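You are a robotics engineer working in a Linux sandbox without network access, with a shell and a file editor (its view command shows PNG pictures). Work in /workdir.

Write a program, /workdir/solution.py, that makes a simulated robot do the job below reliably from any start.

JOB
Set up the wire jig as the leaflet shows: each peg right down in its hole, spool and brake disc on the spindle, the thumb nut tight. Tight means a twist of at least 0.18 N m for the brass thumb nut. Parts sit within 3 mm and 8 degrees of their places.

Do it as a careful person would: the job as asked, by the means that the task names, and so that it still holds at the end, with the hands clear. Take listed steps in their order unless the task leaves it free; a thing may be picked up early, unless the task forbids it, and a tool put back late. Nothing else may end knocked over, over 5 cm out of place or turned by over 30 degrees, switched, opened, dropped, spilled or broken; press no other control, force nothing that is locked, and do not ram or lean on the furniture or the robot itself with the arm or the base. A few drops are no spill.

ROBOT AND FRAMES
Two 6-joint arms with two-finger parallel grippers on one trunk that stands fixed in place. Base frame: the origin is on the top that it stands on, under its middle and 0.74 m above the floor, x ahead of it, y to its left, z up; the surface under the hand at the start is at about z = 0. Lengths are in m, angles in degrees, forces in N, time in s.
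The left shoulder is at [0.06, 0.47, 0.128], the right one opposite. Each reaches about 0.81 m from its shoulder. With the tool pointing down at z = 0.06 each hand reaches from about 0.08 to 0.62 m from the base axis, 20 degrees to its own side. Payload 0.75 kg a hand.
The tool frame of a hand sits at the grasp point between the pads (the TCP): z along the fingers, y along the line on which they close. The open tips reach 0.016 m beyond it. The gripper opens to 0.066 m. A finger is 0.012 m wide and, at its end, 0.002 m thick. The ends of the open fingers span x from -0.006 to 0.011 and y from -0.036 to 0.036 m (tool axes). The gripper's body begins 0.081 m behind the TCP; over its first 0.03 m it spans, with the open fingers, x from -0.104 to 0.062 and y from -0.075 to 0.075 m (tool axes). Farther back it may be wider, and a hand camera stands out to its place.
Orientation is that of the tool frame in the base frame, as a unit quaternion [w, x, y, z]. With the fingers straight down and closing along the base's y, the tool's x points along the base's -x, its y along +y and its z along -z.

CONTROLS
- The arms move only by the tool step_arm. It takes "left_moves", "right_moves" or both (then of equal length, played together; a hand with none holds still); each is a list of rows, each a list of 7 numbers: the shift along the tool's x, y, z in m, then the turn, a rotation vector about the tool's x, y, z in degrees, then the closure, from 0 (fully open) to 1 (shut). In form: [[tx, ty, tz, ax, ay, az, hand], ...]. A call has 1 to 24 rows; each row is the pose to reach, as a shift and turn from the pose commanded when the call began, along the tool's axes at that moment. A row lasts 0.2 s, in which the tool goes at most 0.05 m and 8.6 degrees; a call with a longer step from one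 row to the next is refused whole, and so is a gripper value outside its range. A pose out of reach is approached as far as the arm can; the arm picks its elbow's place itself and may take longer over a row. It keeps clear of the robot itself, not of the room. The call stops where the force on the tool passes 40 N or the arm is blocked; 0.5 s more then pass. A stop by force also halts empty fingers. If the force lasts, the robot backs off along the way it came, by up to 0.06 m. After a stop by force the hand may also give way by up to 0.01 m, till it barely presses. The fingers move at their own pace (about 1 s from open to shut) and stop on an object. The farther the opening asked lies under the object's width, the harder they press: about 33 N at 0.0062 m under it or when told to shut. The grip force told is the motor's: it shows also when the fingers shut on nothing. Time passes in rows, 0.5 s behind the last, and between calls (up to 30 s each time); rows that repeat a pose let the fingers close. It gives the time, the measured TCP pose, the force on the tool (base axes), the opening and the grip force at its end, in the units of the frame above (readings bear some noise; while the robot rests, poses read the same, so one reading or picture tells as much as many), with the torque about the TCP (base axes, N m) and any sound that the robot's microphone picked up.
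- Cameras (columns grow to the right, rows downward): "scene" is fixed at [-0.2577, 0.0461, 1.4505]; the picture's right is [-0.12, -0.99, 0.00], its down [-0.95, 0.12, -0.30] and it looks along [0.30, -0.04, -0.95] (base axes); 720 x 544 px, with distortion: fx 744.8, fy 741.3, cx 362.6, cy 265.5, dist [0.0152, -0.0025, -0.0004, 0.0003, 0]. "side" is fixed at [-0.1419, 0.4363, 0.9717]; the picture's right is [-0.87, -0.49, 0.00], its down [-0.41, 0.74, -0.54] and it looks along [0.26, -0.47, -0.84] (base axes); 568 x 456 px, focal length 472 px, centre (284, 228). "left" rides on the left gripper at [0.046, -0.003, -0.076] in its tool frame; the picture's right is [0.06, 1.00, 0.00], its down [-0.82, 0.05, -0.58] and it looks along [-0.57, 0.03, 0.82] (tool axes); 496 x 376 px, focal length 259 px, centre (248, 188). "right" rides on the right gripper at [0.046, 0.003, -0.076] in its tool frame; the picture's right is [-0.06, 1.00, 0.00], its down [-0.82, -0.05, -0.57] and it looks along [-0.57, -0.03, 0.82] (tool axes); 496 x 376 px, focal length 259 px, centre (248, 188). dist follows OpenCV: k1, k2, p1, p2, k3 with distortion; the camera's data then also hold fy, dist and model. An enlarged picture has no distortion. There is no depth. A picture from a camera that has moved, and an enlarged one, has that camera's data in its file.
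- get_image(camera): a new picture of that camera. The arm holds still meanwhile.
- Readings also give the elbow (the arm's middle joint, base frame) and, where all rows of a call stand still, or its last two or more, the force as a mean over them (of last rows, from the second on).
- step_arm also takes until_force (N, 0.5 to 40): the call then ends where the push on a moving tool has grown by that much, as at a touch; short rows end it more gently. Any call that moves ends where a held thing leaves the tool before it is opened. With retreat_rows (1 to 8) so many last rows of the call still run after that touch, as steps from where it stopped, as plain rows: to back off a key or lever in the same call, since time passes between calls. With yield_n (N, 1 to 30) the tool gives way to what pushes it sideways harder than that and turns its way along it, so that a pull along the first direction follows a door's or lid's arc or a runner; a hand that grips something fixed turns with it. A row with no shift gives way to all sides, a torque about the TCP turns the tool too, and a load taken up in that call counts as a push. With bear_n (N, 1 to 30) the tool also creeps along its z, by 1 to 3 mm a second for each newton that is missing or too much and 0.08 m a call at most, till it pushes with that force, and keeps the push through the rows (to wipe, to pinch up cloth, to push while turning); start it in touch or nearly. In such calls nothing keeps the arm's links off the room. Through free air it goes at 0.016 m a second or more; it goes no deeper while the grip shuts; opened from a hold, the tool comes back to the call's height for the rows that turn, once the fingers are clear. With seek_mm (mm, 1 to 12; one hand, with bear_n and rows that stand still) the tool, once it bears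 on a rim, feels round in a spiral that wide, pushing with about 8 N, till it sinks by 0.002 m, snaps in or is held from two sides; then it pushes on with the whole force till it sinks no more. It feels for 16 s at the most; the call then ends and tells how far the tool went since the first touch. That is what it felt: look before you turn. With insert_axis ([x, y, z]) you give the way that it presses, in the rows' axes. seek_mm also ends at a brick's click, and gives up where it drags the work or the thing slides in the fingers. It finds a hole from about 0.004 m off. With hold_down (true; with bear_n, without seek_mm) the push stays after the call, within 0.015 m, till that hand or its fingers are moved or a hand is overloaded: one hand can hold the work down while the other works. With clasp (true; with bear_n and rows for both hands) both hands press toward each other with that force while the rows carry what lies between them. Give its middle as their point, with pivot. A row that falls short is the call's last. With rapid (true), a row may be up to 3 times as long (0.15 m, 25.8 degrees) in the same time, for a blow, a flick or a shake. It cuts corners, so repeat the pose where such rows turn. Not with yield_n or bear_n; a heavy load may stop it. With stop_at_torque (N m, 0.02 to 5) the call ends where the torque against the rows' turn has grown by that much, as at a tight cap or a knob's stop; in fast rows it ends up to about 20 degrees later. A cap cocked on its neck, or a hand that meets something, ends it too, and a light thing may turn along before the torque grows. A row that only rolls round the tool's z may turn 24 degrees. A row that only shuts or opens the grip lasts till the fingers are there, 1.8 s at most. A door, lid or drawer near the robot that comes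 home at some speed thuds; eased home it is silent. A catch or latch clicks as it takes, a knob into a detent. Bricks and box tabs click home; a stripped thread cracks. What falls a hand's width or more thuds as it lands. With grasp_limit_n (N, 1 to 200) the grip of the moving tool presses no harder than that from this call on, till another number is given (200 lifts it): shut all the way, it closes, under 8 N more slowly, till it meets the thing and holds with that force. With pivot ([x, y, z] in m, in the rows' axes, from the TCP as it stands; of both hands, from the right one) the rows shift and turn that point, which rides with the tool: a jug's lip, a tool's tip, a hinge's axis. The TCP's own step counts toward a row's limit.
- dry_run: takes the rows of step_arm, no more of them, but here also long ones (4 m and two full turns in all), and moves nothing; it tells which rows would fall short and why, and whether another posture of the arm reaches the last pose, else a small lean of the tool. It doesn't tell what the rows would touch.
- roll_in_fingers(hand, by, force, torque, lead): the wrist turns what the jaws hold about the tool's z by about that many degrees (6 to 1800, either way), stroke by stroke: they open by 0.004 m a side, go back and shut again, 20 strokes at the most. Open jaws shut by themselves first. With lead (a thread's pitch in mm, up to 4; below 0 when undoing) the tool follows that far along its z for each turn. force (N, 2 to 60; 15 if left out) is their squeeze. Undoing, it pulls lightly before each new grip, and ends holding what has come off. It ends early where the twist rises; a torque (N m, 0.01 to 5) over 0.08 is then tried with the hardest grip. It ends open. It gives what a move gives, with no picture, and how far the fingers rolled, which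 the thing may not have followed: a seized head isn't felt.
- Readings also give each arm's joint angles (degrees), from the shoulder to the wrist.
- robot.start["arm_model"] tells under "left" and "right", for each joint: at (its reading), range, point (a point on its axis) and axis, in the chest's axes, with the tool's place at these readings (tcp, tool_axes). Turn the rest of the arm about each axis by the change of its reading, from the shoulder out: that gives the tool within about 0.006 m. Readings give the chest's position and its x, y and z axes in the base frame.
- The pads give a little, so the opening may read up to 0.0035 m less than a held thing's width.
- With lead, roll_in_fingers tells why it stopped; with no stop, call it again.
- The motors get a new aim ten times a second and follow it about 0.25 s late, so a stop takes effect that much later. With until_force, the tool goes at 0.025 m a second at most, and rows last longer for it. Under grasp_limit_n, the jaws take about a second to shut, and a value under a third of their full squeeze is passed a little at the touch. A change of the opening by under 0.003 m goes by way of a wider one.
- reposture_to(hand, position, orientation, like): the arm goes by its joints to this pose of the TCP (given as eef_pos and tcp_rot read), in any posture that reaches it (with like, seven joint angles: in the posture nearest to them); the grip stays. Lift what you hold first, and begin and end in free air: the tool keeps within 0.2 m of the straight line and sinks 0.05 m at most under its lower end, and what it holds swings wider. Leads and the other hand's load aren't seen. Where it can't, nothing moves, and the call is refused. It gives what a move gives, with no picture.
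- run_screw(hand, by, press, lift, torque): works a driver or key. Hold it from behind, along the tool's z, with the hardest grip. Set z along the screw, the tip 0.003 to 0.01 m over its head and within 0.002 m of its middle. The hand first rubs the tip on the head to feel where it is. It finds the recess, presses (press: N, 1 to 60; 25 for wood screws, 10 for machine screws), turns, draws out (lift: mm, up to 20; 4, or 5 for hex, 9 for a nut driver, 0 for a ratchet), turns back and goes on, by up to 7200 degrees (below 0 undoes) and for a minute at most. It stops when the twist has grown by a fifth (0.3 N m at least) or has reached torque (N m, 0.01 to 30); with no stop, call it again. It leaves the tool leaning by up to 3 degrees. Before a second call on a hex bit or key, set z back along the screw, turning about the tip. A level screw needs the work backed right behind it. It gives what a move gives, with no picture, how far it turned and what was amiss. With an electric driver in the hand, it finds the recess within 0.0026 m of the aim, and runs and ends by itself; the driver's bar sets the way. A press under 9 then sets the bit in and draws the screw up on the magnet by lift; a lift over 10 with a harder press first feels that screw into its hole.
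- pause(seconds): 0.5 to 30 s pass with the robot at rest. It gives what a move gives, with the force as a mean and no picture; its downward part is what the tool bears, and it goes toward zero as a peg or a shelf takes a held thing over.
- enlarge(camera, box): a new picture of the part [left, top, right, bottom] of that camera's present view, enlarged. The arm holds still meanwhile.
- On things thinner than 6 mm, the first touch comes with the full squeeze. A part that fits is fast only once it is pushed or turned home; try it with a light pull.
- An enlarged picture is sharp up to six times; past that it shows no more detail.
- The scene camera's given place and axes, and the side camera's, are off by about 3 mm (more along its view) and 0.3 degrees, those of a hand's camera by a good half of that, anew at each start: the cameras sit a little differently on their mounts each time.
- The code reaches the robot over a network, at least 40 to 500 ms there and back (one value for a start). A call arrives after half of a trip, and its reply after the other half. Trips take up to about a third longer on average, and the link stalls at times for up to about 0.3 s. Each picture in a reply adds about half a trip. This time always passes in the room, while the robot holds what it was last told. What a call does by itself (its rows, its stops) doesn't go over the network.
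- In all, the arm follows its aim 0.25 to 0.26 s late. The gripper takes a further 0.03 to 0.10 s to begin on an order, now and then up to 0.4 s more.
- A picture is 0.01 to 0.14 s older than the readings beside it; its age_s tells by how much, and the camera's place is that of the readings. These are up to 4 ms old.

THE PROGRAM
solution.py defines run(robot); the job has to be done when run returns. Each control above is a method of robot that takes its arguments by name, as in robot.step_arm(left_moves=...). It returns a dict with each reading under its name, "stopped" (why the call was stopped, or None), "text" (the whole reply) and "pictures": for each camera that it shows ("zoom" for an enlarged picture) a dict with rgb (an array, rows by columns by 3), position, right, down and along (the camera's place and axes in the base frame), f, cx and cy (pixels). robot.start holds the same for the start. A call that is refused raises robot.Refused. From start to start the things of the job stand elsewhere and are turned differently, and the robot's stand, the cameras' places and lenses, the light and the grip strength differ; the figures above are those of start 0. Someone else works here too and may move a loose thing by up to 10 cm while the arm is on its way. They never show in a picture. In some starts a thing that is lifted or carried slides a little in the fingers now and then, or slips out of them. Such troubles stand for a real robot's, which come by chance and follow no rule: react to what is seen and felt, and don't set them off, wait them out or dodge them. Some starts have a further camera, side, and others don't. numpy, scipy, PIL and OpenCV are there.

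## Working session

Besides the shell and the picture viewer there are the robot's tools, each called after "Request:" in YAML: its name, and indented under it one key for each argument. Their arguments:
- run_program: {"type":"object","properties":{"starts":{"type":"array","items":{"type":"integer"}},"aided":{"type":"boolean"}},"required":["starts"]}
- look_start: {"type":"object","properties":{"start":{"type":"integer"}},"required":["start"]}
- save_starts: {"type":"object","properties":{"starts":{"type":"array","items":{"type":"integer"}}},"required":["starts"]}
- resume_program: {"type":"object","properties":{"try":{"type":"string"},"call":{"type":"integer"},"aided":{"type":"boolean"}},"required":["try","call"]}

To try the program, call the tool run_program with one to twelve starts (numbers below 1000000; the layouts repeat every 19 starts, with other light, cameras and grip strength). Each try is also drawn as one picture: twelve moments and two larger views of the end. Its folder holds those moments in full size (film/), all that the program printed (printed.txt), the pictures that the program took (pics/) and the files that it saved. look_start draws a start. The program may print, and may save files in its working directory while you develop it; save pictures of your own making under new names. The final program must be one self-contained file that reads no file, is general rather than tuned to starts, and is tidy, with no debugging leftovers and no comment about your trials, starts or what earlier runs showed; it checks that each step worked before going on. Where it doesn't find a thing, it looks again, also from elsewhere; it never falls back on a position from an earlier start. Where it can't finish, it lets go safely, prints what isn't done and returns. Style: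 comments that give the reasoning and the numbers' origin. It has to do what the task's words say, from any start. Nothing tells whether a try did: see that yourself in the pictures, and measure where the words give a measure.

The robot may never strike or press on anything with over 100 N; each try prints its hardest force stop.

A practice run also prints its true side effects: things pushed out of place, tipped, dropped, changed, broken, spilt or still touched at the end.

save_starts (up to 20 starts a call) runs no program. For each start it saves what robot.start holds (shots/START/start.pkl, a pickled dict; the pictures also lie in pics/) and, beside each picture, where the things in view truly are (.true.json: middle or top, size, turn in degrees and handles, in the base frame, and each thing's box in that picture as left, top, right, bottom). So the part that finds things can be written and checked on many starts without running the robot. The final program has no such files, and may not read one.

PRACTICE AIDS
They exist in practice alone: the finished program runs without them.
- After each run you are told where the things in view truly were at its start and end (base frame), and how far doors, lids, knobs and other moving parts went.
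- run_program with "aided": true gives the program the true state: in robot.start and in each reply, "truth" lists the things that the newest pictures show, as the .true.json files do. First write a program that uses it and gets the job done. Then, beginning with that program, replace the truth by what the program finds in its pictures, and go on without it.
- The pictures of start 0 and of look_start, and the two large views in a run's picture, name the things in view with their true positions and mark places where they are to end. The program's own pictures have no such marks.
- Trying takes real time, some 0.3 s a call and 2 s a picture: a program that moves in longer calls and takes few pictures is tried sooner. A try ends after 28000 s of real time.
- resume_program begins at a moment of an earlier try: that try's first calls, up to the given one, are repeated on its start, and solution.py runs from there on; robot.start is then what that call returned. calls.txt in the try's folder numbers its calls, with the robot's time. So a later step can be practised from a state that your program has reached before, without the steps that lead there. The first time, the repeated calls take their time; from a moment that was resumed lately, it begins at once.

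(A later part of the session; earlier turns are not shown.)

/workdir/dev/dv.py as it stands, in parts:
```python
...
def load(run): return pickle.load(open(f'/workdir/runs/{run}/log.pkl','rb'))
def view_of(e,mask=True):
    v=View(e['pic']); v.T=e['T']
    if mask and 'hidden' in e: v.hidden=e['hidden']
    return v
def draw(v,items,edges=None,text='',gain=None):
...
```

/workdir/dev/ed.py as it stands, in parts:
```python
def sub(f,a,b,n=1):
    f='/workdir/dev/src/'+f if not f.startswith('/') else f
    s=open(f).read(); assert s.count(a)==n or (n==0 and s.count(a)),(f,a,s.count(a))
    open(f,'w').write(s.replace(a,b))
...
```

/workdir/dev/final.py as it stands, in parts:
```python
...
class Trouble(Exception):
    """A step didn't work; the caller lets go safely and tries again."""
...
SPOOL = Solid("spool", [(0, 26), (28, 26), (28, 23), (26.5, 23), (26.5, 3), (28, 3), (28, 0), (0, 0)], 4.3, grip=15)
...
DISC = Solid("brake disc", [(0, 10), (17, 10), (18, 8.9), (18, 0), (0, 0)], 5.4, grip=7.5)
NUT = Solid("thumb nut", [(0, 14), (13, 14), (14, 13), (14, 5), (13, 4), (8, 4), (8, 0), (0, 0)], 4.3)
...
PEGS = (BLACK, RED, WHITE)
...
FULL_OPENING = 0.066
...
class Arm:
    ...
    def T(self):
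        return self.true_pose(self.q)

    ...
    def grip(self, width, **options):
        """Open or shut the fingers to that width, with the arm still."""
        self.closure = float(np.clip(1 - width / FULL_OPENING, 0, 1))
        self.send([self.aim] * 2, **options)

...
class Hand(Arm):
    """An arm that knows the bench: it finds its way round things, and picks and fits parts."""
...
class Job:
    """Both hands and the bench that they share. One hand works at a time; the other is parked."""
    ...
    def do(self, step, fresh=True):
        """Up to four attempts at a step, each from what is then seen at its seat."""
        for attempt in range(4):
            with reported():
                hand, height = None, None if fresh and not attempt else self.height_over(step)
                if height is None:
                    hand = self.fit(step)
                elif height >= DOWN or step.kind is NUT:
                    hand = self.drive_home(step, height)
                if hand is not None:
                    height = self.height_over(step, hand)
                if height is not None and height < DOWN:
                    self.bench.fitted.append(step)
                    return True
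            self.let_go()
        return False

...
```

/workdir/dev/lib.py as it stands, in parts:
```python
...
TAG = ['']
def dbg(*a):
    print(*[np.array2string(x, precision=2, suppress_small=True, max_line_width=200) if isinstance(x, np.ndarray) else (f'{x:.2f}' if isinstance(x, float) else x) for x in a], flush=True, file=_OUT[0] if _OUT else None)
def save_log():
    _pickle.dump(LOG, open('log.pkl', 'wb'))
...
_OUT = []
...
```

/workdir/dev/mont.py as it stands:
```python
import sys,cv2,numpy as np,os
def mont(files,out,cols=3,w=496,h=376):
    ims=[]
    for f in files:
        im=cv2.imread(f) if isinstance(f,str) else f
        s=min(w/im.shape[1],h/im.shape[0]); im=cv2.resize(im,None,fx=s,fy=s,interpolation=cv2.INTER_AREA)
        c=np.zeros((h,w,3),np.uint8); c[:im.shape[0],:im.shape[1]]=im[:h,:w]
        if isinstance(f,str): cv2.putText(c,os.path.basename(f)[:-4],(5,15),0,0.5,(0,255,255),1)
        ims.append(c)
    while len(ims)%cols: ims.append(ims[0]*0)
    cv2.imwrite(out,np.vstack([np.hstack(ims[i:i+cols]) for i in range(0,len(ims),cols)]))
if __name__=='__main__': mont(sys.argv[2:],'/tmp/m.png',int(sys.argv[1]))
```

View /tmp/m.png

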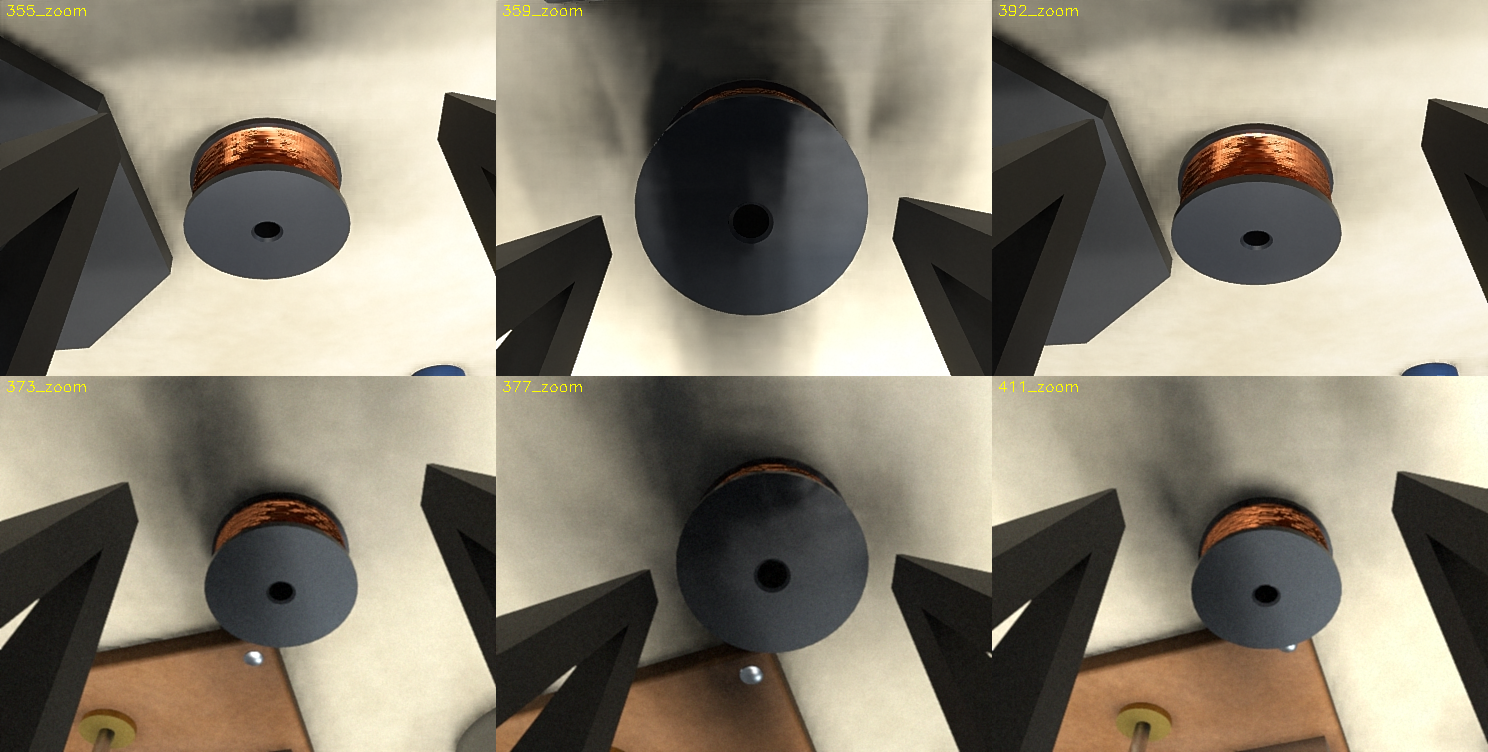

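```bash
cd /workdir/dev; cp final.py good_037.py; python3 - <<'P'
from ed import *
sub('50_job.py','''        """Up to four attempts at a step, each from what is then seen at its seat."""
        for attempt in range(4):''','''        """Up to six attempts at a step, each from what is then seen at its seat."""
        for attempt in range(6):''')
P
cat > x_drop2.py <<'P'
_run = run
def run(robot):
  _OUT.append(open('dbg.txt','w'))
  dice=np.random.default_rng(int(abs(robot.start['left_eef_pos'][0])*1e4)+SEED)
  left={SPOOL:3, DISC:int(dice.integers(0,2)), NUT:int(dice.integers(0,2))}
  old=Hand.follow; olddo=Job.do
  Job.do=lambda j,step,fresh=True: True if step.kind in PEGS else olddo(j,step,fresh)
  def follow(h,path,free=True,**o):
    if h.held is not None and left.get(h.held.kind,0) and TAG[0]=='thread' and len(path)>3 and h.T[2,3]>.055 and not np.allclose(path[-1],h.q,atol=.1):
        left[h.held.kind]-=1; k=int(dice.integers(1,len(path)-1)); old(h,path[:k],free)
        h.closure=max(0,1-(h.width+.008)/FULL_OPENING); old(h,path[k:k+3],free); h.grip(0)
        dbg('DROP',h.held.kind.name,h.T[:3,3]*1e3); raise Trouble('dropped (test) '+h.held.kind.name)
    old(h,path,free,**o)
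  Hand.follow=follow
  try: _run(robot)
  finally: save_log()
SEED=5
P
./build.sh x_drop2.py; python3 -c "
import sys; sys.path.insert(0,'/workdir'); import solution"
```

```text
(no output)
```

Request:
run_program:
  starts: [418,419,420,422,424,425,427,429,430,432]

```text
start 418: the program ran to its end; ended at 651 s after 374 calls; force stops 0; side effects: none; picture: runs/038_start418/film.png
truly, at the start (base frame, m): large black peg middle [0.145, 0.293, 0.025], turned -115.0 degrees; large black peg middle [0.149, 0.181, 0.025], turned -115.0 degrees; medium red peg middle [0.078, 0.268, 0.025], turned -115.0 degrees; medium red peg middle [0.19, 0.272, 0.025], turned -115.0 degrees; medium red peg middle [0.103, 0.202, 0.025], turned -115.0 degrees; small white peg middle [0.099, 0.314, 0.025], turned -115.0 degrees; small white peg middle [0.169, 0.227, 0.025], turned -115.0 degrees; small white peg middle [0.058, 0.223, 0.025], turned -115.0 degrees; small white peg middle [0.124, 0.248, 0.025], turned -115.0 degrees; jig wire spool middle [0.017, -0.218, 0.013], turned -88.0 degrees; brake disc middle [0.195, -0.263, 0.005], turned 74.0 degrees; brass thumb nut middle [0.122, -0.251, 0.007], turned 94.0 degrees; brass wire spool middle [0.48, -0.545, 0.013], turned -90.0 degrees; copper wire spool middle [0.51, -0.465, 0.013], turned -90.0 degrees; peg block middle [0.124, 0.248, 0.011], turned -115.0 degrees
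truly, at the end (base frame, m): large black peg middle [0.145, 0.293, 0.025], turned -115.0 degrees; large black peg middle [0.149, 0.181, 0.025], turned -115.0 degrees; medium red peg middle [0.078, 0.268, 0.025], turned -115.0 degrees; medium red peg middle [0.19, 0.272, 0.025], turned -115.0 degrees; medium red peg middle [0.103, 0.202, 0.025], turned -115.0 degrees; small white peg middle [0.099, 0.314, 0.025], turned -115.0 degrees; small white peg middle [0.169, 0.227, 0.025], turned -115.0 degrees; small white peg middle [0.058, 0.223, 0.025], turned -115.0 degrees; small white peg middle [0.124, 0.248, 0.025], turned -115.0 degrees; jig wire spool middle [0.175, -0.143, 0.031], turned -110.0 degrees; brake disc middle [0.175, -0.143, 0.049], turned 89.0 degrees; brass thumb nut middle [0.175, -0.143, 0.061], turned 70.0 degrees; brass wire spool middle [0.48, -0.545, 0.013], turned -90.0 degrees; peg block middle [0.124, 0.248, 0.011], turned -115.0 degrees; copper wire spool middle [0.51, -0.465, 0.013], turned -90.0 degrees
Trouble: dropped (test) spool.
Trouble: dropped (test) spool.
Trouble: dropped (test) spool.
Trouble: the thumb nut is no longer where it was.
Trouble: dropped (test) thumb nut.
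Not done: black peg, black peg, red peg, red peg, red peg, white peg, white peg, white peg, white peg

start 419: the program ran to its end; ended at 668 s after 353 calls; force stops 0; side effects: none; picture: runs/038_start419/film.png
truly, at the start (base frame, m): large black peg middle [0.134, 0.288, 0.025], turned -69.0 degrees; large black peg middle [0.217, 0.213, 0.025], turned -69.0 degrees; medium red peg middle [0.105, 0.223, 0.025], turned -69.0 degrees; medium red peg middle [0.18, 0.306, 0.025], turned -69.0 degrees; medium red peg middle [0.17, 0.194, 0.025], turned -69.0 degrees; small white peg middle [0.087, 0.269, 0.025], turned -69.0 degrees; small white peg middle [0.198, 0.259, 0.025], turned -69.0 degrees; small white peg middle [0.123, 0.176, 0.025], turned -69.0 degrees; small white peg middle [0.152, 0.241, 0.025], turned -69.0 degrees; jig wire spool middle [0.061, -0.322, 0.013], turned 29.0 degrees; brake disc middle [0.253, -0.23, 0.005], turned 168.0 degrees; brass thumb nut middle [0.326, -0.271, 0.007], turned 61.0 degrees; brass wire spool middle [0.53, -0.545, 0.013], turned -90.0 degrees; copper wire spool middle [0.56, -0.465, 0.013], turned -90.0 degrees; peg block middle [0.152, 0.241, 0.011], turned -69.0 degrees
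truly, at the end (base frame, m): large black peg middle [0.134, 0.288, 0.025], turned -69.0 degrees; large black peg middle [0.217, 0.213, 0.025], turned -69.0 degrees; medium red peg middle [0.105, 0.223, 0.025], turned -69.0 degrees; medium red peg middle [0.18, 0.306, 0.025], turned -69.0 degrees; medium red peg middle [0.17, 0.194, 0.025], turned -69.0 degrees; small white peg middle [0.087, 0.269, 0.025], turned -69.0 degrees; small white peg middle [0.198, 0.259, 0.025], turned -69.0 degrees; small white peg middle [0.123, 0.176, 0.025], turned -69.0 degrees; small white peg middle [0.152, 0.241, 0.025], turned -69.0 degrees; jig wire spool middle [0.225, -0.143, 0.031], turned 0.0 degrees; brake disc middle [0.225, -0.143, 0.049], turned -177.0 degrees; brass thumb nut middle [0.225, -0.143, 0.061], turned 64.0 degrees; peg block middle [0.152, 0.241, 0.011], turned -69.0 degrees; brass wire spool middle [0.53, -0.545, 0.013], turned -90.0 degrees; copper wire spool middle [0.56, -0.465, 0.013], turned -90.0 degrees
Trouble: dropped (test) spool.
Trouble: dropped (test) spool.
Trouble: dropped (test) spool.
Trouble: dropped (test) thumb nut.
Not done: black peg, black peg, red peg, red peg, red peg, white peg, white peg, white peg, white peg

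start 420: the program ran to its end; ended at 611 s after 341 calls; force stops 0; side effects: none; picture: runs/038_start420/film.png
truly, at the start (base frame, m): large black peg middle [0.212, 0.263, 0.025], turned -55.0 degrees; large black peg middle [0.31, 0.21, 0.025], turned -55.0 degrees; medium red peg middle [0.199, 0.194, 0.025], turned -55.0 degrees; medium red peg middle [0.253, 0.292, 0.025], turned -55.0 degrees; medium red peg middle [0.269, 0.181, 0.025], turned -55.0 degrees; small white peg middle [0.171, 0.235, 0.025], turned -55.0 degrees; small white peg middle [0.282, 0.251, 0.025], turned -55.0 degrees; small white peg middle [0.228, 0.153, 0.025], turned -55.0 degrees; small white peg middle [0.24, 0.222, 0.025], turned -55.0 degrees; jig wire spool middle [0.138, -0.297, 0.013], turned 58.0 degrees; brake disc middle [0.311, -0.248, 0.005], turned -176.0 degrees; brass thumb nut middle [0.294, -0.355, 0.007], turned 155.0 degrees; leaflet middle [0.55, -0.045, 0.133], turned -87.0 degrees; peg block middle [0.24, 0.222, 0.011], turned -55.0 degrees
truly, at the end (base frame, m): large black peg middle [0.212, 0.263, 0.025], turned -55.0 degrees; large black peg middle [0.31, 0.21, 0.025], turned -55.0 degrees; medium red peg middle [0.199, 0.194, 0.025], turned -55.0 degrees; medium red peg middle [0.253, 0.292, 0.025], turned -55.0 degrees; medium red peg middle [0.269, 0.181, 0.025], turned -55.0 degrees; small white peg middle [0.171, 0.235, 0.025], turned -55.0 degrees; small white peg middle [0.282, 0.251, 0.025], turned -55.0 degrees; small white peg middle [0.228, 0.153, 0.025], turned -55.0 degrees; small white peg middle [0.24, 0.222, 0.025], turned -55.0 degrees; jig wire spool middle [0.325, -0.143, 0.031], turned 27.0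 degrees; brake disc middle [0.325, -0.143, 0.049], turned -176.0 degrees; brass thumb nut middle [0.325, -0.143, 0.061], turned 119.0 degrees; peg block middle [0.24, 0.222, 0.011], turned -55.0 degrees
Trouble: dropped (test) spool.
Trouble: dropped (test) spool.
Trouble: dropped (test) spool.
Trouble: dropped (test) thumb nut.
Not done: black peg, black peg, red peg, red peg, red peg, white peg, white peg, white peg, white peg

start 422: the program ran to its end; ended at 716 s after 322 calls; force stops 0; side effects: none; picture: runs/038_start422/film.png
truly, at the start (base frame, m): large black peg middle [0.204, 0.292, 0.025], turned -121.0 degrees; large black peg middle [0.196, 0.181, 0.025], turned -121.0 degrees; medium red peg middle [0.135, 0.274, 0.025], turned -121.0 degrees; medium red peg middle [0.247, 0.267, 0.025], turned -121.0 degrees; medium red peg middle [0.153, 0.206, 0.025], turned -121.0 degrees; small white peg middle [0.161, 0.317, 0.025], turned -121.0 degrees; small white peg middle [0.221, 0.224, 0.025], turned -121.0 degrees; small white peg middle [0.11, 0.231, 0.025], turned -121.0 degrees; small white peg middle [0.178, 0.249, 0.025], turned -121.0 degrees; jig wire spool middle [0.254, -0.267, 0.013], turned -134.0 degrees; brake disc middle [0.373, -0.217, 0.005], turned 152.0 degrees; brass thumb nut middle [0.451, -0.396, 0.007], turned -131.0 degrees; leaflet middle [0.534, -0.067, 0.133], turned -91.0 degrees; peg block middle [0.178, 0.249, 0.011], turned -121.0 degrees
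truly, at the end (base frame, m): large black peg middle [0.204, 0.292, 0.025], turned -121.0 degrees; large black peg middle [0.196, 0.181, 0.025], turned -121.0 degrees; medium red peg middle [0.135, 0.274, 0.025], turned -121.0 degrees; medium red peg middle [0.247, 0.267, 0.025], turned -121.0 degrees; medium red peg middle [0.153, 0.206, 0.025], turned -121.0 degrees; small white peg middle [0.161, 0.317, 0.025], turned -121.0 degrees; small white peg middle [0.221, 0.224, 0.025], turned -121.0 degrees; small white peg middle [0.11, 0.231, 0.025], turned -121.0 degrees; small white peg middle [0.178, 0.249, 0.025], turned -121.0 degrees; jig wire spool middle [0.275, -0.225, 0.028], turned 38.0 degrees; brake disc middle [0.373, -0.217, 0.005], turned 152.0 degrees; brass thumb nut middle [0.451, -0.396, 0.007], turned -131.0 degrees; peg block middle [0.178, 0.249, 0.011], turned -121.0 degrees; brass wire spool middle [0.58, -0.545, 0.013], turned -90.0 degrees; copper wire spool middle [0.61, -0.465, 0.013], turned -90.0 degrees
Trouble: dropped (test) spool.
Trouble: dropped (test) spool.
Trouble: no spool is to be found.
Trouble: no spool is to be found.
Trouble: no spool is to be found.
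Trouble: no spool is to be found.
Not done: black peg, black peg, red peg, red peg, red peg, white peg, white peg, white peg, white peg, spool, brake disc, thumb nut

start 424: the program ran to its end; ended at 611 s after 348 calls; force stops 0; side effects: none; picture: runs/038_start424/film.png
truly, at the start (base frame, m): large black peg middle [0.308, 0.407, 0.025], turned -87.0 degrees; large black peg middle [0.363, 0.31, 0.025], turned -87.0 degrees; medium red peg middle [0.261, 0.355, 0.025], turned -87.0 degrees; medium red peg middle [0.358, 0.41, 0.025], turned -87.0 degrees; medium red peg middle [0.313, 0.307, 0.025], turned -87.0 degrees; small white peg middle [0.258, 0.405, 0.025], turned -87.0 degrees; small white peg middle [0.361, 0.36, 0.025], turned -87.0 degrees; small white peg middle [0.263, 0.305, 0.025], turned -87.0 degrees; small white peg middle [0.311, 0.357, 0.025], turned -87.0 degrees; jig wire spool middle [0.172, -0.123, 0.013], turned 13.0 degrees; brake disc middle [0.323, -0.167, 0.005], turned -175.0 degrees; brass thumb nut middle [0.215, -0.211, 0.007], turned -152.0 degrees; brass wire spool middle [0.53, -0.445, 0.013], turned -90.0 degrees; copper wire spool middle [0.56, -0.365, 0.013], turned -90.0 degrees; peg block middle [0.311, 0.357, 0.011], turned -87.0 degrees; leaflet middle [0.506, -0.066, 0.133], turned -86.0 degrees
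truly, at the end (base frame, m): large black peg middle [0.308, 0.407, 0.025], turned -87.0 degrees; large black peg middle [0.363, 0.31, 0.025], turned -87.0 degrees; medium red peg middle [0.261, 0.355, 0.025], turned -87.0 degrees; medium red peg middle [0.358, 0.41, 0.025], turned -87.0 degrees; medium red peg middle [0.313, 0.307, 0.025], turned -87.0 degrees; small white peg middle [0.258, 0.405, 0.025], turned -87.0 degrees; small white peg middle [0.361, 0.36, 0.025], turned -87.0 degrees; small white peg middle [0.263, 0.305, 0.025], turned -87.0 degrees; small white peg middle [0.311, 0.357, 0.025], turned -87.0 degrees; jig wire spool middle [0.225, -0.043, 0.031], turned 30.0 degrees; brake disc middle [0.225, -0.043, 0.049], turned -145.0 degrees; brass thumb nut middle [0.225, -0.043, 0.061], turned -151.0 degrees; peg block middle [0.311, 0.357, 0.011], turned -87.0 degrees; brass wire spool middle [0.53, -0.445, 0.013], turned -90.0 degrees; copper wire spool middle [0.56, -0.365, 0.013], turned -90.0 degrees
Trouble: dropped (test) spool.
Trouble: dropped (test) spool.
Trouble: dropped (test) spool.
Trouble: dropped (test) thumb nut.
Not done: black peg, black peg, red peg, red peg, red peg, white peg, white peg, white peg, white peg

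start 425: the program ran to its end; ended at 660 s after 336 calls; force stops 0; side effects: none; picture: runs/038_start425/film.png
truly, at the start (base frame, m): large black peg middle [0.287, 0.302, 0.025], turned -96.0 degrees; large black peg middle [0.327, 0.198, 0.025], turned -96.0 degrees; medium red peg middle [0.232, 0.257, 0.025], turned -96.0 degrees; medium red peg middle [0.337, 0.297, 0.025], turned -96.0 degrees; medium red peg middle [0.277, 0.202, 0.025], turned -96.0 degrees; small white peg middle [0.237, 0.307, 0.025], turned -96.0 degrees; small white peg middle [0.332, 0.247, 0.025], turned -96.0 degrees; small white peg middle [0.227, 0.207, 0.025], turned -96.0 degrees; small white peg middle [0.282, 0.252, 0.025], turned -96.0 degrees; jig wire spool middle [0.067, -0.308, 0.013], turned -156.0 degrees; brake disc middle [0.35, -0.297, 0.005], turned 87.0 degrees; brass thumb nut middle [0.222, -0.239, 0.007], turned 116.0 degrees; brass wire spool middle [0.48, -0.495, 0.013], turned -90.0 degrees; copper wire spool middle [0.51, -0.415, 0.013], turned -90.0 degrees; peg block middle [0.282, 0.252, 0.011], turned -96.0 degrees; leaflet middle [0.479, 0.015, 0.133], turned -90.0 degrees
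truly, at the end (base frame, m): large black peg middle [0.287, 0.302, 0.025], turned -96.0 degrees; large black peg middle [0.327, 0.198, 0.025], turned -96.0 degrees; medium red peg middle [0.232, 0.257, 0.025], turned -96.0 degrees; medium red peg middle [0.337, 0.297, 0.025], turned -96.0 degrees; medium red peg middle [0.277, 0.202, 0.025], turned -96.0 degrees; small white peg middle [0.237, 0.307, 0.025], turned -96.0 degrees; small white peg middle [0.332, 0.247, 0.025], turned -96.0 degrees; small white peg middle [0.227, 0.207, 0.025], turned -96.0 degrees; small white peg middle [0.282, 0.252, 0.025], turned -96.0 degrees; jig wire spool middle [0.175, -0.093, 0.031], turned -83.0 degrees; brake disc middle [0.175, -0.093, 0.049], turned 129.0 degrees; brass thumb nut middle [0.175, -0.093, 0.061], turned 105.0 degrees; peg block middle [0.282, 0.252, 0.011], turned -96.0 degrees; brass wire spool middle [0.48, -0.495, 0.013], turned -90.0 degrees; copper wire spool middle [0.51, -0.415, 0.013], turned -90.0 degrees; black earring card middle [0.171, -0.843, 0.039], turned -90.0 degrees
Trouble: dropped (test) spool.
Trouble: dropped (test) spool.
Trouble: dropped (test) spool.
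Trouble: dropped (test) brake disc.
Not done: black peg, black peg, red peg, red peg, red peg, white peg, white peg, white peg, white peg

start 427: the program ran to its end; ended at 454 s after 270 calls; force stops 0; side effects: none; picture: runs/038_start427/film.png
truly, at the start (base frame, m): large black peg middle [0.288, 0.274, 0.025], turned -74.0 degrees; large black peg middle [0.363, 0.192, 0.025], turned -74.0 degrees; medium red peg middle [0.253, 0.212, 0.025], turned -74.0 degrees; medium red peg middle [0.336, 0.288, 0.025], turned -74.0 degrees; medium red peg middle [0.315, 0.178, 0.025], turned -74.0 degrees; small white peg middle [0.24, 0.261, 0.025], turned -74.0 degrees; small white peg middle [0.349, 0.24, 0.025], turned -74.0 degrees; small white peg middle [0.267, 0.164, 0.025], turned -74.0 degrees; small white peg middle [0.301, 0.226, 0.025], turned -74.0 degrees; jig wire spool middle [0.098, -0.264, 0.013], turned -166.0 degrees; brake disc middle [0.274, -0.254, 0.005], turned 49.0 degrees; brass thumb nut middle [0.324, -0.351, 0.007], turned 131.0 degrees; leaflet middle [0.518, -0.042, 0.133], turned -92.0 degrees; peg block middle [0.301, 0.226, 0.011], turned -74.0 degrees
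truly, at the end (base frame, m): large black peg middle [0.288, 0.274, 0.025], turned -74.0 degrees; large black peg middle [0.363, 0.192, 0.025], turned -74.0 degrees; medium red peg middle [0.253, 0.212, 0.025], turned -74.0 degrees; medium red peg middle [0.336, 0.288, 0.025], turned -74.0 degrees; medium red peg middle [0.315, 0.178, 0.025], turned -74.0 degrees; small white peg middle [0.24, 0.261, 0.025], turned -74.0 degrees; small white peg middle [0.349, 0.24, 0.025], turned -74.0 degrees; small white peg middle [0.267, 0.164, 0.025], turned -74.0 degrees; small white peg middle [0.301, 0.226, 0.025], turned -74.0 degrees; jig wire spool middle [0.225, -0.143, 0.031], turned 167.0 degrees; brake disc middle [0.225, -0.143, 0.049], turned 70.0 degrees; brass thumb nut middle [0.225, -0.143, 0.061], turned 144.0 degrees; peg block middle [0.301, 0.226, 0.011], turned -74.0 degrees; brass wire spool middle [0.53, -0.545, 0.013], turned -90.0 degrees; copper wire spool middle [0.56, -0.465, 0.013], turned -90.0 degrees
Trouble: dropped (test) spool.
Trouble: dropped (test) spool.
Trouble: dropped (test) brake disc.
Not done: black peg, black peg, red peg, red peg, red peg, white peg, white peg, white peg, white peg

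start 429: the program ran to its end; ended at 632 s after 334 calls; force stops 0; side effects: none; picture: runs/038_start429/film.png
truly, at the start (base frame, m): large black peg middle [0.328, 0.331, 0.025], turned -104.0 degrees; large black peg middle [0.351, 0.221, 0.025], turned -104.0 degrees; medium red peg middle [0.267, 0.295, 0.025], turned -104.0 degrees; medium red peg middle [0.376, 0.318, 0.025], turned -104.0 degrees; medium red peg middle [0.303, 0.234, 0.025], turned -104.0 degrees; small white peg middle [0.28, 0.343, 0.025], turned -104.0 degrees; small white peg middle [0.364, 0.27, 0.025], turned -104.0 degrees; small white peg middle [0.255, 0.246, 0.025], turned -104.0 degrees; small white peg middle [0.316, 0.282, 0.025], turned -104.0 degrees; jig wire spool middle [0.117, -0.165, 0.013], turned -97.0 degrees; brake disc middle [0.288, -0.238, 0.005], turned -57.0 degrees; brass thumb nut middle [0.194, -0.308, 0.007], turned -162.0 degrees; brass wire spool middle [0.53, -0.495, 0.013], turned -90.0 degrees; copper wire spool middle [0.56, -0.415, 0.013], turned -90.0 degrees; peg block middle [0.316, 0.282, 0.011], turned -104.0 degrees; stepped side panel middle [0.355, -0.873, 0.106], turned -90.0 degrees
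truly, at the end (base frame, m): large black peg middle [0.328, 0.331, 0.025], turned -104.0 degrees; large black peg middle [0.351, 0.221, 0.025], turned -104.0 degrees; medium red peg middle [0.267, 0.295, 0.025], turned -104.0 degrees; medium red peg middle [0.376, 0.318, 0.025], turned -104.0 degrees; medium red peg middle [0.303, 0.234, 0.025], turned -104.0 degrees; small white peg middle [0.28, 0.343, 0.025], turned -104.0 degrees; small white peg middle [0.364, 0.27, 0.025], turned -104.0 degrees; small white peg middle [0.255, 0.246, 0.025], turned -104.0 degrees; small white peg middle [0.316, 0.282, 0.025], turned -104.0 degrees; jig wire spool middle [0.225, -0.093, 0.031], turned -15.0 degrees; brake disc middle [0.225, -0.093, 0.049], turned -44.0 degrees; brass thumb nut middle [0.225, -0.093, 0.061], turned -167.0 degrees; peg block middle [0.316, 0.282, 0.011], turned -104.0 degrees; brass wire spool middle [0.53, -0.495, 0.013], turned -90.0 degrees; copper wire spool middle [0.56, -0.415, 0.013], turned -90.0 degrees; black earring card middle [0.221, -0.843, 0.039], turned -90.0 degrees
Trouble: dropped (test) spool.
Trouble: dropped (test) spool.
Trouble: dropped (test) spool.
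Trouble: dropped (test) brake disc.
Not done: black peg, black peg, red peg, red peg, red peg, white peg, white peg, white peg, white peg

start 430: the program ran to its end; ended at 555 s after 339 calls; force stops 0; side effects: none; picture: runs/038_start430/film.png
truly, at the start (base frame, m): large black peg middle [0.327, 0.226, 0.025], turned -96.0 degrees; large black peg middle [0.366, 0.121, 0.025], turned -96.0 degrees; medium red peg middle [0.272, 0.182, 0.025], turned -96.0 degrees; medium red peg middle [0.376, 0.221, 0.025], turned -96.0 degrees; medium red peg middle [0.316, 0.127, 0.025], turned -96.0 degrees; small white peg middle [0.277, 0.232, 0.025], turned -96.0 degrees; small white peg middle [0.371, 0.171, 0.025], turned -96.0 degrees; small white peg middle [0.266, 0.132, 0.025], turned -96.0 degrees; small white peg middle [0.321, 0.176, 0.025], turned -96.0 degrees; jig wire spool middle [0.173, -0.315, 0.013], turned -64.0 degrees; brake disc middle [0.268, -0.317, 0.005], turned 180.0 degrees; brass thumb nut middle [0.281, -0.251, 0.007], turned -94.0 degrees; leaflet middle [0.487, -0.147, 0.133], turned -84.0 degrees; peg block middle [0.321, 0.176, 0.011], turned -96.0 degrees
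truly, at the end (base frame, m): large black peg middle [0.327, 0.226, 0.025], turned -96.0 degrees; large black peg middle [0.366, 0.121, 0.025], turned -96.0 degrees; medium red peg middle [0.272, 0.182, 0.025], turned -96.0 degrees; medium red peg middle [0.376, 0.221, 0.025], turned -96.0 degrees; medium red peg middle [0.316, 0.127, 0.025], turned -96.0 degrees; small white peg middle [0.277, 0.232, 0.025], turned -96.0 degrees; small white peg middle [0.371, 0.171, 0.025], turned -96.0 degrees; small white peg middle [0.266, 0.132, 0.025], turned -96.0 degrees; small white peg middle [0.321, 0.176, 0.025], turned -96.0 degrees; jig wire spool middle [0.225, -0.143, 0.031], turned -70.0 degrees; brake disc middle [0.225, -0.143, 0.049], turned -161.0 degrees; brass thumb nut middle [0.225, -0.143, 0.061], turned -97.0 degrees; brass wire spool middle [0.53, -0.545, 0.013], turned -90.0 degrees; peg block middle [0.321, 0.176, 0.011], turned -96.0 degrees; copper wire spool middle [0.56, -0.465, 0.013], turned -90.0 degrees; leaflet middle [0.487, -0.147, 0.133], turned -84.0 degrees
Trouble: dropped (test) spool.
Trouble: dropped (test) spool.
Trouble: dropped (test) spool.
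Trouble: dropped (test) brake disc.
Not done: black peg, black peg, red peg, red peg, red peg, white peg, white peg, white peg, white peg

start 432: the program ran to its end; ended at 981 s after 360 calls; force stops 0; side effects: none; picture: runs/038_start432/film.png
truly, at the start (base frame, m): large black peg middle [0.147, 0.326, 0.025], turned -71.0 degrees; large black peg middle [0.227, 0.247, 0.025], turned -71.0 degrees; medium red peg middle [0.116, 0.262, 0.025], turned -71.0 degrees; medium red peg middle [0.195, 0.342, 0.025], turned -71.0 degrees; medium red peg middle [0.179, 0.231, 0.025], turned -71.0 degrees; small white peg middle [0.1, 0.31, 0.025], turned -71.0 degrees; small white peg middle [0.211, 0.294, 0.025], turned -71.0 degrees; small white peg middle [0.132, 0.215, 0.025], turned -71.0 degrees; small white peg middle [0.163, 0.278, 0.025], turned -71.0 degrees; jig wire spool middle [0.112, -0.267, 0.013], turned -90.0 degrees; brake disc middle [0.337, -0.284, 0.005], turned -75.0 degrees; brass thumb nut middle [0.24, -0.27, 0.007], turned -70.0 degrees; brass wire spool middle [0.48, -0.495, 0.013], turned -90.0 degrees; copper wire spool middle [0.51, -0.415, 0.013], turned -90.0 degrees; peg block middle [0.163, 0.278, 0.011], turned -71.0 degrees; stepped side panel middle [0.305, -0.873, 0.106], turned -90.0 degrees
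truly, at the end (base frame, m): large black peg middle [0.147, 0.326, 0.025], turned -71.0 degrees; large black peg middle [0.227, 0.247, 0.025], turned -71.0 degrees; medium red peg middle [0.116, 0.262, 0.025], turned -71.0 degrees; medium red peg middle [0.195, 0.342, 0.025], turned -71.0 degrees; medium red peg middle [0.179, 0.231, 0.025], turned -71.0 degrees; small white peg middle [0.1, 0.31, 0.025], turned -71.0 degrees; small white peg middle [0.211, 0.294, 0.025], turned -71.0 degrees; small white peg middle [0.132, 0.215, 0.025], turned -71.0 degrees; small white peg middle [0.163, 0.278, 0.025], turned -71.0 degrees; jig wire spool middle [0.159, -0.154, 0.021], turned -93.0 degrees; brake disc middle [0.337, -0.284, 0.005], turned -75.0 degrees; brass thumb nut middle [0.24, -0.27, 0.007], turned -70.0 degrees; peg block middle [0.163, 0.278, 0.011], turned -71.0 degrees; brass wire spool middle [0.48, -0.495, 0.013], turned -90.0 degrees; copper wire spool middle [0.51, -0.415, 0.013], turned -90.0 degrees; brown earring card middle [0.131, -0.843, 0.039], turned -90.0 degrees
Trouble: dropped (test) spool.
Trouble: dropped (test) spool.
Trouble: no spool is to be found.
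Trouble: no spool is to be found.
Trouble: no spool is to be found.
Trouble: no spool is to be found.
Not done: black peg, black peg, red peg, red peg, red peg, white peg, white peg, white peg, white peg, spool, brake disc, thumb nut
```

```bash
cd /workdir/runs; for s in 422 432; do echo == $s; grep -n "DROP\|identify\|^loose\|TROUBLE" 038_start$s/dbg.txt | cut -c1-330 | sed 's/\(bla\|red\|whi\)[0-9.]*([^)]*) *//g' | head -40; done; cat ../dev/dv.py ../dev/dbg.py | head -80
```

```text
== 422
10:loose spo0.79(248,-268,1) bra0.68(367,-218,1) thu0.63(445,-397,1) spa0.46(603,-466,1)
18:identify spool [0.73 0.73] [1.28 1.07 0.  ] 1.00 -0.00
23:DROP spool [ 267.52 -204.19  132.46]
24:TROUBLE dropped (test) spool 
34:loose spo0.77(241,-256,1) bra0.68(367,-218,1) thu0.62(445,-397,1) spa0.46(603,-466,1) 
35:identify spool [0.71 0.71] [0.23 0.57 0.  ] 1.00 -0.00
40:DROP spool [ 271.29 -141.88  121.62]
41:TROUBLE dropped (test) spool 
51:loose bra0.68(367,-218,1) thu0.63(445,-397,1) spa0.46(604,-466,1)
56:loose bra0.68(367,-218,1) thu0.63(445,-397,1) spa0.46(604,-466,1)
67:loose bra0.68(367,-218,1) thu0.63(445,-397,1) spa0.46(604,-466,1)
72:loose bra0.68(367,-218,1) thu0.63(445,-397,1) spa0.46(604,-466,1)
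77:loose bra0.68(367,-218,1) thu0.63(445,-397,1) spa0.46(604,-466,1)
82:loose bra0.68(367,-218,1) thu0.63(445,-397,1) spa0.46(604,-466,1)
83:TROUBLE no spool is to be found 
93:loose bra0.68(367,-218,1) thu0.62(445,-397,1) spa0.46(604,-466,1)
98:loose thu0.74(444,-396,1) bra0.68(367,-218,1) spo0.63(268,-224,0) spa0.46(604,-466,1)
99:identify spool [0.   0.03 0.   0.   0.   0.   0.   0.   0.   0.  ] [ 1.4 -0.8  0. ] 0.00 28.00
104:loose thu0.74(444,-396,1) bra0.68(367,-218,1) spa0.46(604,-466,1)
109:loose thu0.74(444,-396,1) bra0.68(367,-218,1) spa0.46(604,-466,1)
114:loose thu0.74(444,-396,1) bra0.68(367,-218,1) spa0.46(604,-466,1)
119:loose thu0.74(444,-396,1) bra0.68(367,-218,1) spa0.46(604,-466,1)
120:TROUBLE no spool is to be found 
130:loose bra0.67(367,-218,1) thu0.63(445,-397,1) spa0.46(604,-466,1)
135:loose thu0.68(446,-396,1) bra0.67(367,-218,1) spa0.46(604,-466,1)
140:loose bra0.72(368,-216,1) thu0.68(446,-396,1) spa0.46(604,-466,1)
145:loose bra0.72(368,-216,1) thu0.68(446,-396,1) spa0.46(604,-466,1)
150:loose bra0.72(368,-216,1) thu0.68(446,-396,1) spa0.46(604,-466,1)
155:loose bra0.72(368,-216,1) thu0.68(446,-396,1) spa0.46(604,-466,1)
160:loose bra0.72(368,-216,1) thu0.68(446,-396,1) spa0.46(604,-466,1)
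161:TROUBLE no spool is to be found 
171:loose bra0.68(367,-218,1) thu0.63(445,-397,1) spa0.46(604,-466,1)
176:loose bra0.68(367,-218,1) thu0.63(445,-397,1) spa0.46(604,-466,1)
181:loose bra0.68(367,-218,1) thu0.63(445,-397,1) spa0.46(604,-466,1)
186:loose bra0.68(367,-218,1) thu0.63(445,-397,1) spa0.46(604,-466,1)
191:loose bra0.68(367,-218,1) thu0.63(445,-397,1) spa0.46(604,-466,1)
196:loose bra0.68(367,-218,1) thu0.63(445,-397,1) spa0.46(604,-466,1)
201:loose bra0.68(367,-218,1) thu0.63(445,-397,1) spa0.46(604,-466,1)
202:TROUBLE no spool is to be found 
== 432
10:loose spo0.74(111,-268,1) thu0.72(237,-271,1) bra0.62(335,-284,1) spa0.47(475,-494,1) spa0.46(505,-415,1)
18:identify spool [0.62 0.62] [ 0.44 -1.81  0.  ] 1.00 -0.00
23:DROP spool [ 157.72 -134.24  117.7 ]
24:TROUBLE dropped (test) spool 
34:loose spo0.76(131,-203,1) thu0.69(238,-271,1) bra0.62(335,-285,1) spa0.46(476,-494,1) spa0.46(505,-415,1)
35:identify spool [0.7 0.7] [-0.38 -1.32  0.  ] 1.00 -0.00
40:DROP spool [175.19 -92.88 123.75]
41:TROUBLE dropped (test) spool 
51:loose thu0.70(238,-271,1) bra0.63(335,-284,1) spa0.46(505,-415,1) spa0.46(475,-494,1) spo0.40(159,-158,1)
52:identify spool [0.21 0.21 0.08 0.16 0.14 0.06 0.09 0.16 0.18 0.08] [-1.92  7.35  0.  ] 1.00 -0.00
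57:loose thu0.70(238,-271,1) bra0.63(335,-284,1) spo0.50(157,-159,1) spa0.46(505,-415,1) spa0.46(475,-494,1)
58:identify spool [0.22 0.22 0.15 0.1  0.17 0.19 0.13 0.11 0.17 0.21] [-7.31 10.18  0.  ] 1.00 0.00
69:loose thu0.70(238,-271,1) bra0.63(335,-284,1) spa0.46(505,-415,1) spa0.46(475,-494,1)
74:loose thu0.70(238,-271,1) bra0.63(335,-284,1) spa0.46(505,-415,1) spa0.46(475,-494,1)
79:loose bra0.74(334,-285,1) thu0.70(238,-271,1) spa0.46(505,-415,1) spa0.46(475,-494,1)
84:loose bra0.74(334,-285,1) thu0.70(238,-271,1) spa0.46(505,-415,1) spa0.46(475,-494,1)
89:loose bra0.74(334,-285,1) thu0.70(238,-271,1) spa0.46(505,-415,1) spa0.46(475,-494,1)
90:TROUBLE no spool is to be found 
100:loose thu0.69(237,-271,1) bra0.62(335,-284,1) spa0.46(475,-494,1) spa0.45(505,-415,1) spo0.42(159,-158,1)
101:identify spool [0.18 0.18 0.17 0.12 0.11 0.16 0.16 0.13 0.11 0.15] [ 2.88 -0.63  0.  ] 1.00 -0.00
106:loose thu0.73(237,-273,1) bra0.62(335,-284,1) spa0.46(475,-494,1) spa0.45(505,-415,1)
111:loose thu0.73(237,-273,1) bra0.62(335,-284,1) spa0.46(475,-494,1) spa0.45(505,-415,1)
116:loose thu0.73(237,-273,1) bra0.62(335,-284,1) spa0.46(475,-494,1) spa0.45(505,-415,1)
121:loose thu0.73(237,-273,1) bra0.68(334,-286,1) spa0.49(506,-417,1) spa0.46(475,-494,1)
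126:loose thu0.73(237,-273,1) bra0.68(334,-286,1) spa0.49(506,-417,1) spa0.46(475,-494,1)
131:loose thu0.75(238,-273,1) bra0.68(334,-286,1) spa0.49(506,-417,1) spa0.46(475,-494,1)
132:TROUBLE no spool is to be found 
142:loose thu0.70(238,-271,1) bra0.63(335,-284,1) spa0.46(505,-415,1) spa0.44(475,-494,1) spo0.41(159,-158,1)
143:identify spool [0.22 0.22 0.09 0.16 0.17 0.1  0.1  0.15 0.16 0.09] [-1.46  7.7   0.  ] 1.00 -0.00
148:loose thu0.70(238,-271,1) bra0.63(335,-284,1) spo0.62(158,-159,1) spa0.46(505,-415,1) spa0.44(475,-494,1)
149:identify spool [0.14 0.14 0.14 0.09 0.16 0.18 0.12 0.1  0.18 0.2 ] [ 1.47 -0.41 15.  ] 0.00 28.00
154:loose thu0.70(238,-271,1) bra0.63(335,-284,1) spa0.46(505,-415,1) spa0.44(475,-494,1)
159:loose thu0.70(238,-271,1) bra0.63(335,-284,1) spa0.46(505,-415,1) spa0.44(475,-494,1)
164:loose thu0.70(238,-271,1) bra0.63(335,-284,1) spa0.46(505,-415,1) spa0.44(475,-494,1)
169:loose thu0.70(238,-271,1) bra0.63(335,-284,1) spa0.46(505,-415,1) spa0.44(475,-494,1)
174:loose thu0.70(238,-271,1) bra0.63(335,-284,1) spa0.46(505,-415,1) spa0.44(475,-494,1) spa0.40(159,-158,1)
175:TROUBLE no spool is to be found 
185:loose thu0.71(237,-271,1) bra0.61(335,-285,1) spa0.47(505,-415,1) spa0.46(475,-494,1) spo0.41(159,-158,1)
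186:identify spool [0.21 0.21 0.17 0.13 0.09 0.16 0.16 0.14 0.11 0.15] [2.94 2.36 0.  ] 1.00 -0.00
191:loose thu0.71(237,-271,1) bra0.61(335,-285,1) spo0.47(156,-159,1) spa0.47(505,-415,1) spa0.46(475,-494,1)
import sys,pickle; sys.path.insert(0,'/workdir/dev')
from lib import *
from mont import mont
np.set_printoptions(precision=2,suppress=True,linewidth=200)
def load(run): return pickle.load(open(f'/workdir/runs/{run}/log.pkl','rb'))
def view_of(e,mask=True):
    v=View(e['pic']); v.T=e['T']
    if mask and 'hidden' in e: v.hidden=e['hidden']
    return v
def draw(v,items,edges=None,text='',gain=None):
    im=v.rgb[...,::-1].astype(np.float32); im=(255*(im.clip(0,255)/255)**0.7).astype(np.uint8).copy()
    if edges is not None: im[edges.far.min(0)==0]=(255,128,0)
    for s,T in items:
        p,t=s.outline(apply(inverse(T),v.eye))
        for u in v.project(apply(T,p)): cv2.circle(im,(int(round(u[0])),int(round(u[1]))),1,(0,255,0),-1)
    cv2.putText(im,text,(4,16),0,.5,(0,255,255),1)
    return im

def crop(v,p,r,k):
    u=v.project(p); x,y=int(u[0]-r),int(u[1]-r)
    rgb=cv2.resize(np.ascontiguousarray(v.rgb[max(y,0):y+2*r,max(x,0):x+2*r]),None,fx=k,fy=k,interpolation=cv2.INTER_NEAREST); x,y=max(x,0),max(y,0)
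    w=View(dict(rgb=rgb,f=v.f[0]*k,cx=(v.c[0]+.5-x)*k,cy=(v.c[1]+.5-y)*k,right=v.T[:3,0],down=v.T[:3,1],along=v.T[:3,2],position=v.eye)); return w,(x,y)
def drawcrop(E,kind,T,r=35,k=5,text=''):
    w,(x,y)=crop(E.view,apply(T,kind.middle),r,k)
    class F: pass
    f=F(); f.far=cv2.resize(np.ascontiguousarray(E.far[:,y:y+2*r,x:x+2*r].min(0)),None,fx=k,fy=k,interpolation=cv2.INTER_NEAREST)[None].copy()
    f.far=f.far[:,:w.size[1],:w.size[0]]; f.far[:,::2]=1
    return draw(w,[(kind,T)],f,text)
# ---- development logging
import pickle as _pickle, time as _time
LOG = []
def keep_view(arm, view, picture):
    LOG.append(dict(kind='pic', side=arm.side, pic=picture, T=view.T.copy(), tool=arm.T, q=arm.q.copy(), width=arm.width, hidden=view.hidden, cam=arm.camera, tag=TAG[0], time=arm.reply['time']))
def keep_move(arm, before, aims, options):
    LOG.append(dict(kind='move', side=arm.side, before=before, aim0=arm.aim.copy(), aims=np.array(aims), q=arm.q.copy(), T=arm.T, options=options, tag=TAG[0], r={k: v for k, v in arm.reply.items() if k != 'pictures'}))
TAG = ['']
def dbg(*a):
    print(*[np.array2string(x, precision=2, suppress_small=True, max_line_width=200) if isinstance(x, np.ndarray) else (f'{x:.2f}' if isinstance(x, float) else x) for x in a], flush=True, file=_OUT[0] if _OUT else None)
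def save_log():
    _pickle.dump(LOG, open('log.pkl', 'wb'))
COL, SPOTS, NODES = [], [], []
_OUT = []
IGNORE = ()
```

```bash
cd /workdir/dev; cat > b22.py <<'P'
from dv import *
ims=[]
for run in ('038_start422','038_start432'):
    L=load(run); P=[e for e in L if e['kind']=='pic' and e.get('part')=='spool' and e['tag']=='locate']
    print(run,[(round(e['time']),e['guess'][:3,3].round(3),e['guess'][2,2].round(1)) for e in P])
    for e in P[2:5]: ims.append(draw(view_of(e),[],text=run[-3:]+' %.0f'%e['time']))
    ims+= [np.zeros_like(ims[0])]*(-len(ims)%3)
ims[1]=cv2.imread(sorted(__import__('glob').glob('/workdir/runs/038_start422/film/11*'))[0])[100:330,300:600]
mont(ims,'/tmp/m.png',3)
P
python3 b22.py
```

```text
038_start422 [(60, array([ 0.25, -0.27, -0.  ]), np.float64(1.0)), (118, array([ 0.24, -0.26, -0.  ]), np.float64(1.0)), (349, array([ 0.26, -0.21,  0.03]), np.float64(0.0))]
038_start432 [(75, array([ 0.11, -0.27, -0.  ]), np.float64(1.0)), (147, array([ 0.13, -0.2 , -0.  ]), np.float64(1.0)), (224, array([ 0.16, -0.16, -0.  ]), np.float64(1.0)), (250, array([ 0.16, -0.16,  0.  ]), np.float64(1.0)), (444, array([ 0.16, -0.16, -0.  ]), np.float64(1.0)), (638, array([ 0.16, -0.16, -0.  ]), np.float64(1.0)), (664, array([ 0.16, -0.16,  0.  ]), np.float64(1.0)), (842, array([ 0.16, -0.16, -0.  ]), np.float64(1.0)), (867, array([ 0.16, -0.16,  0.  ]), np.float64(1.0))]
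```

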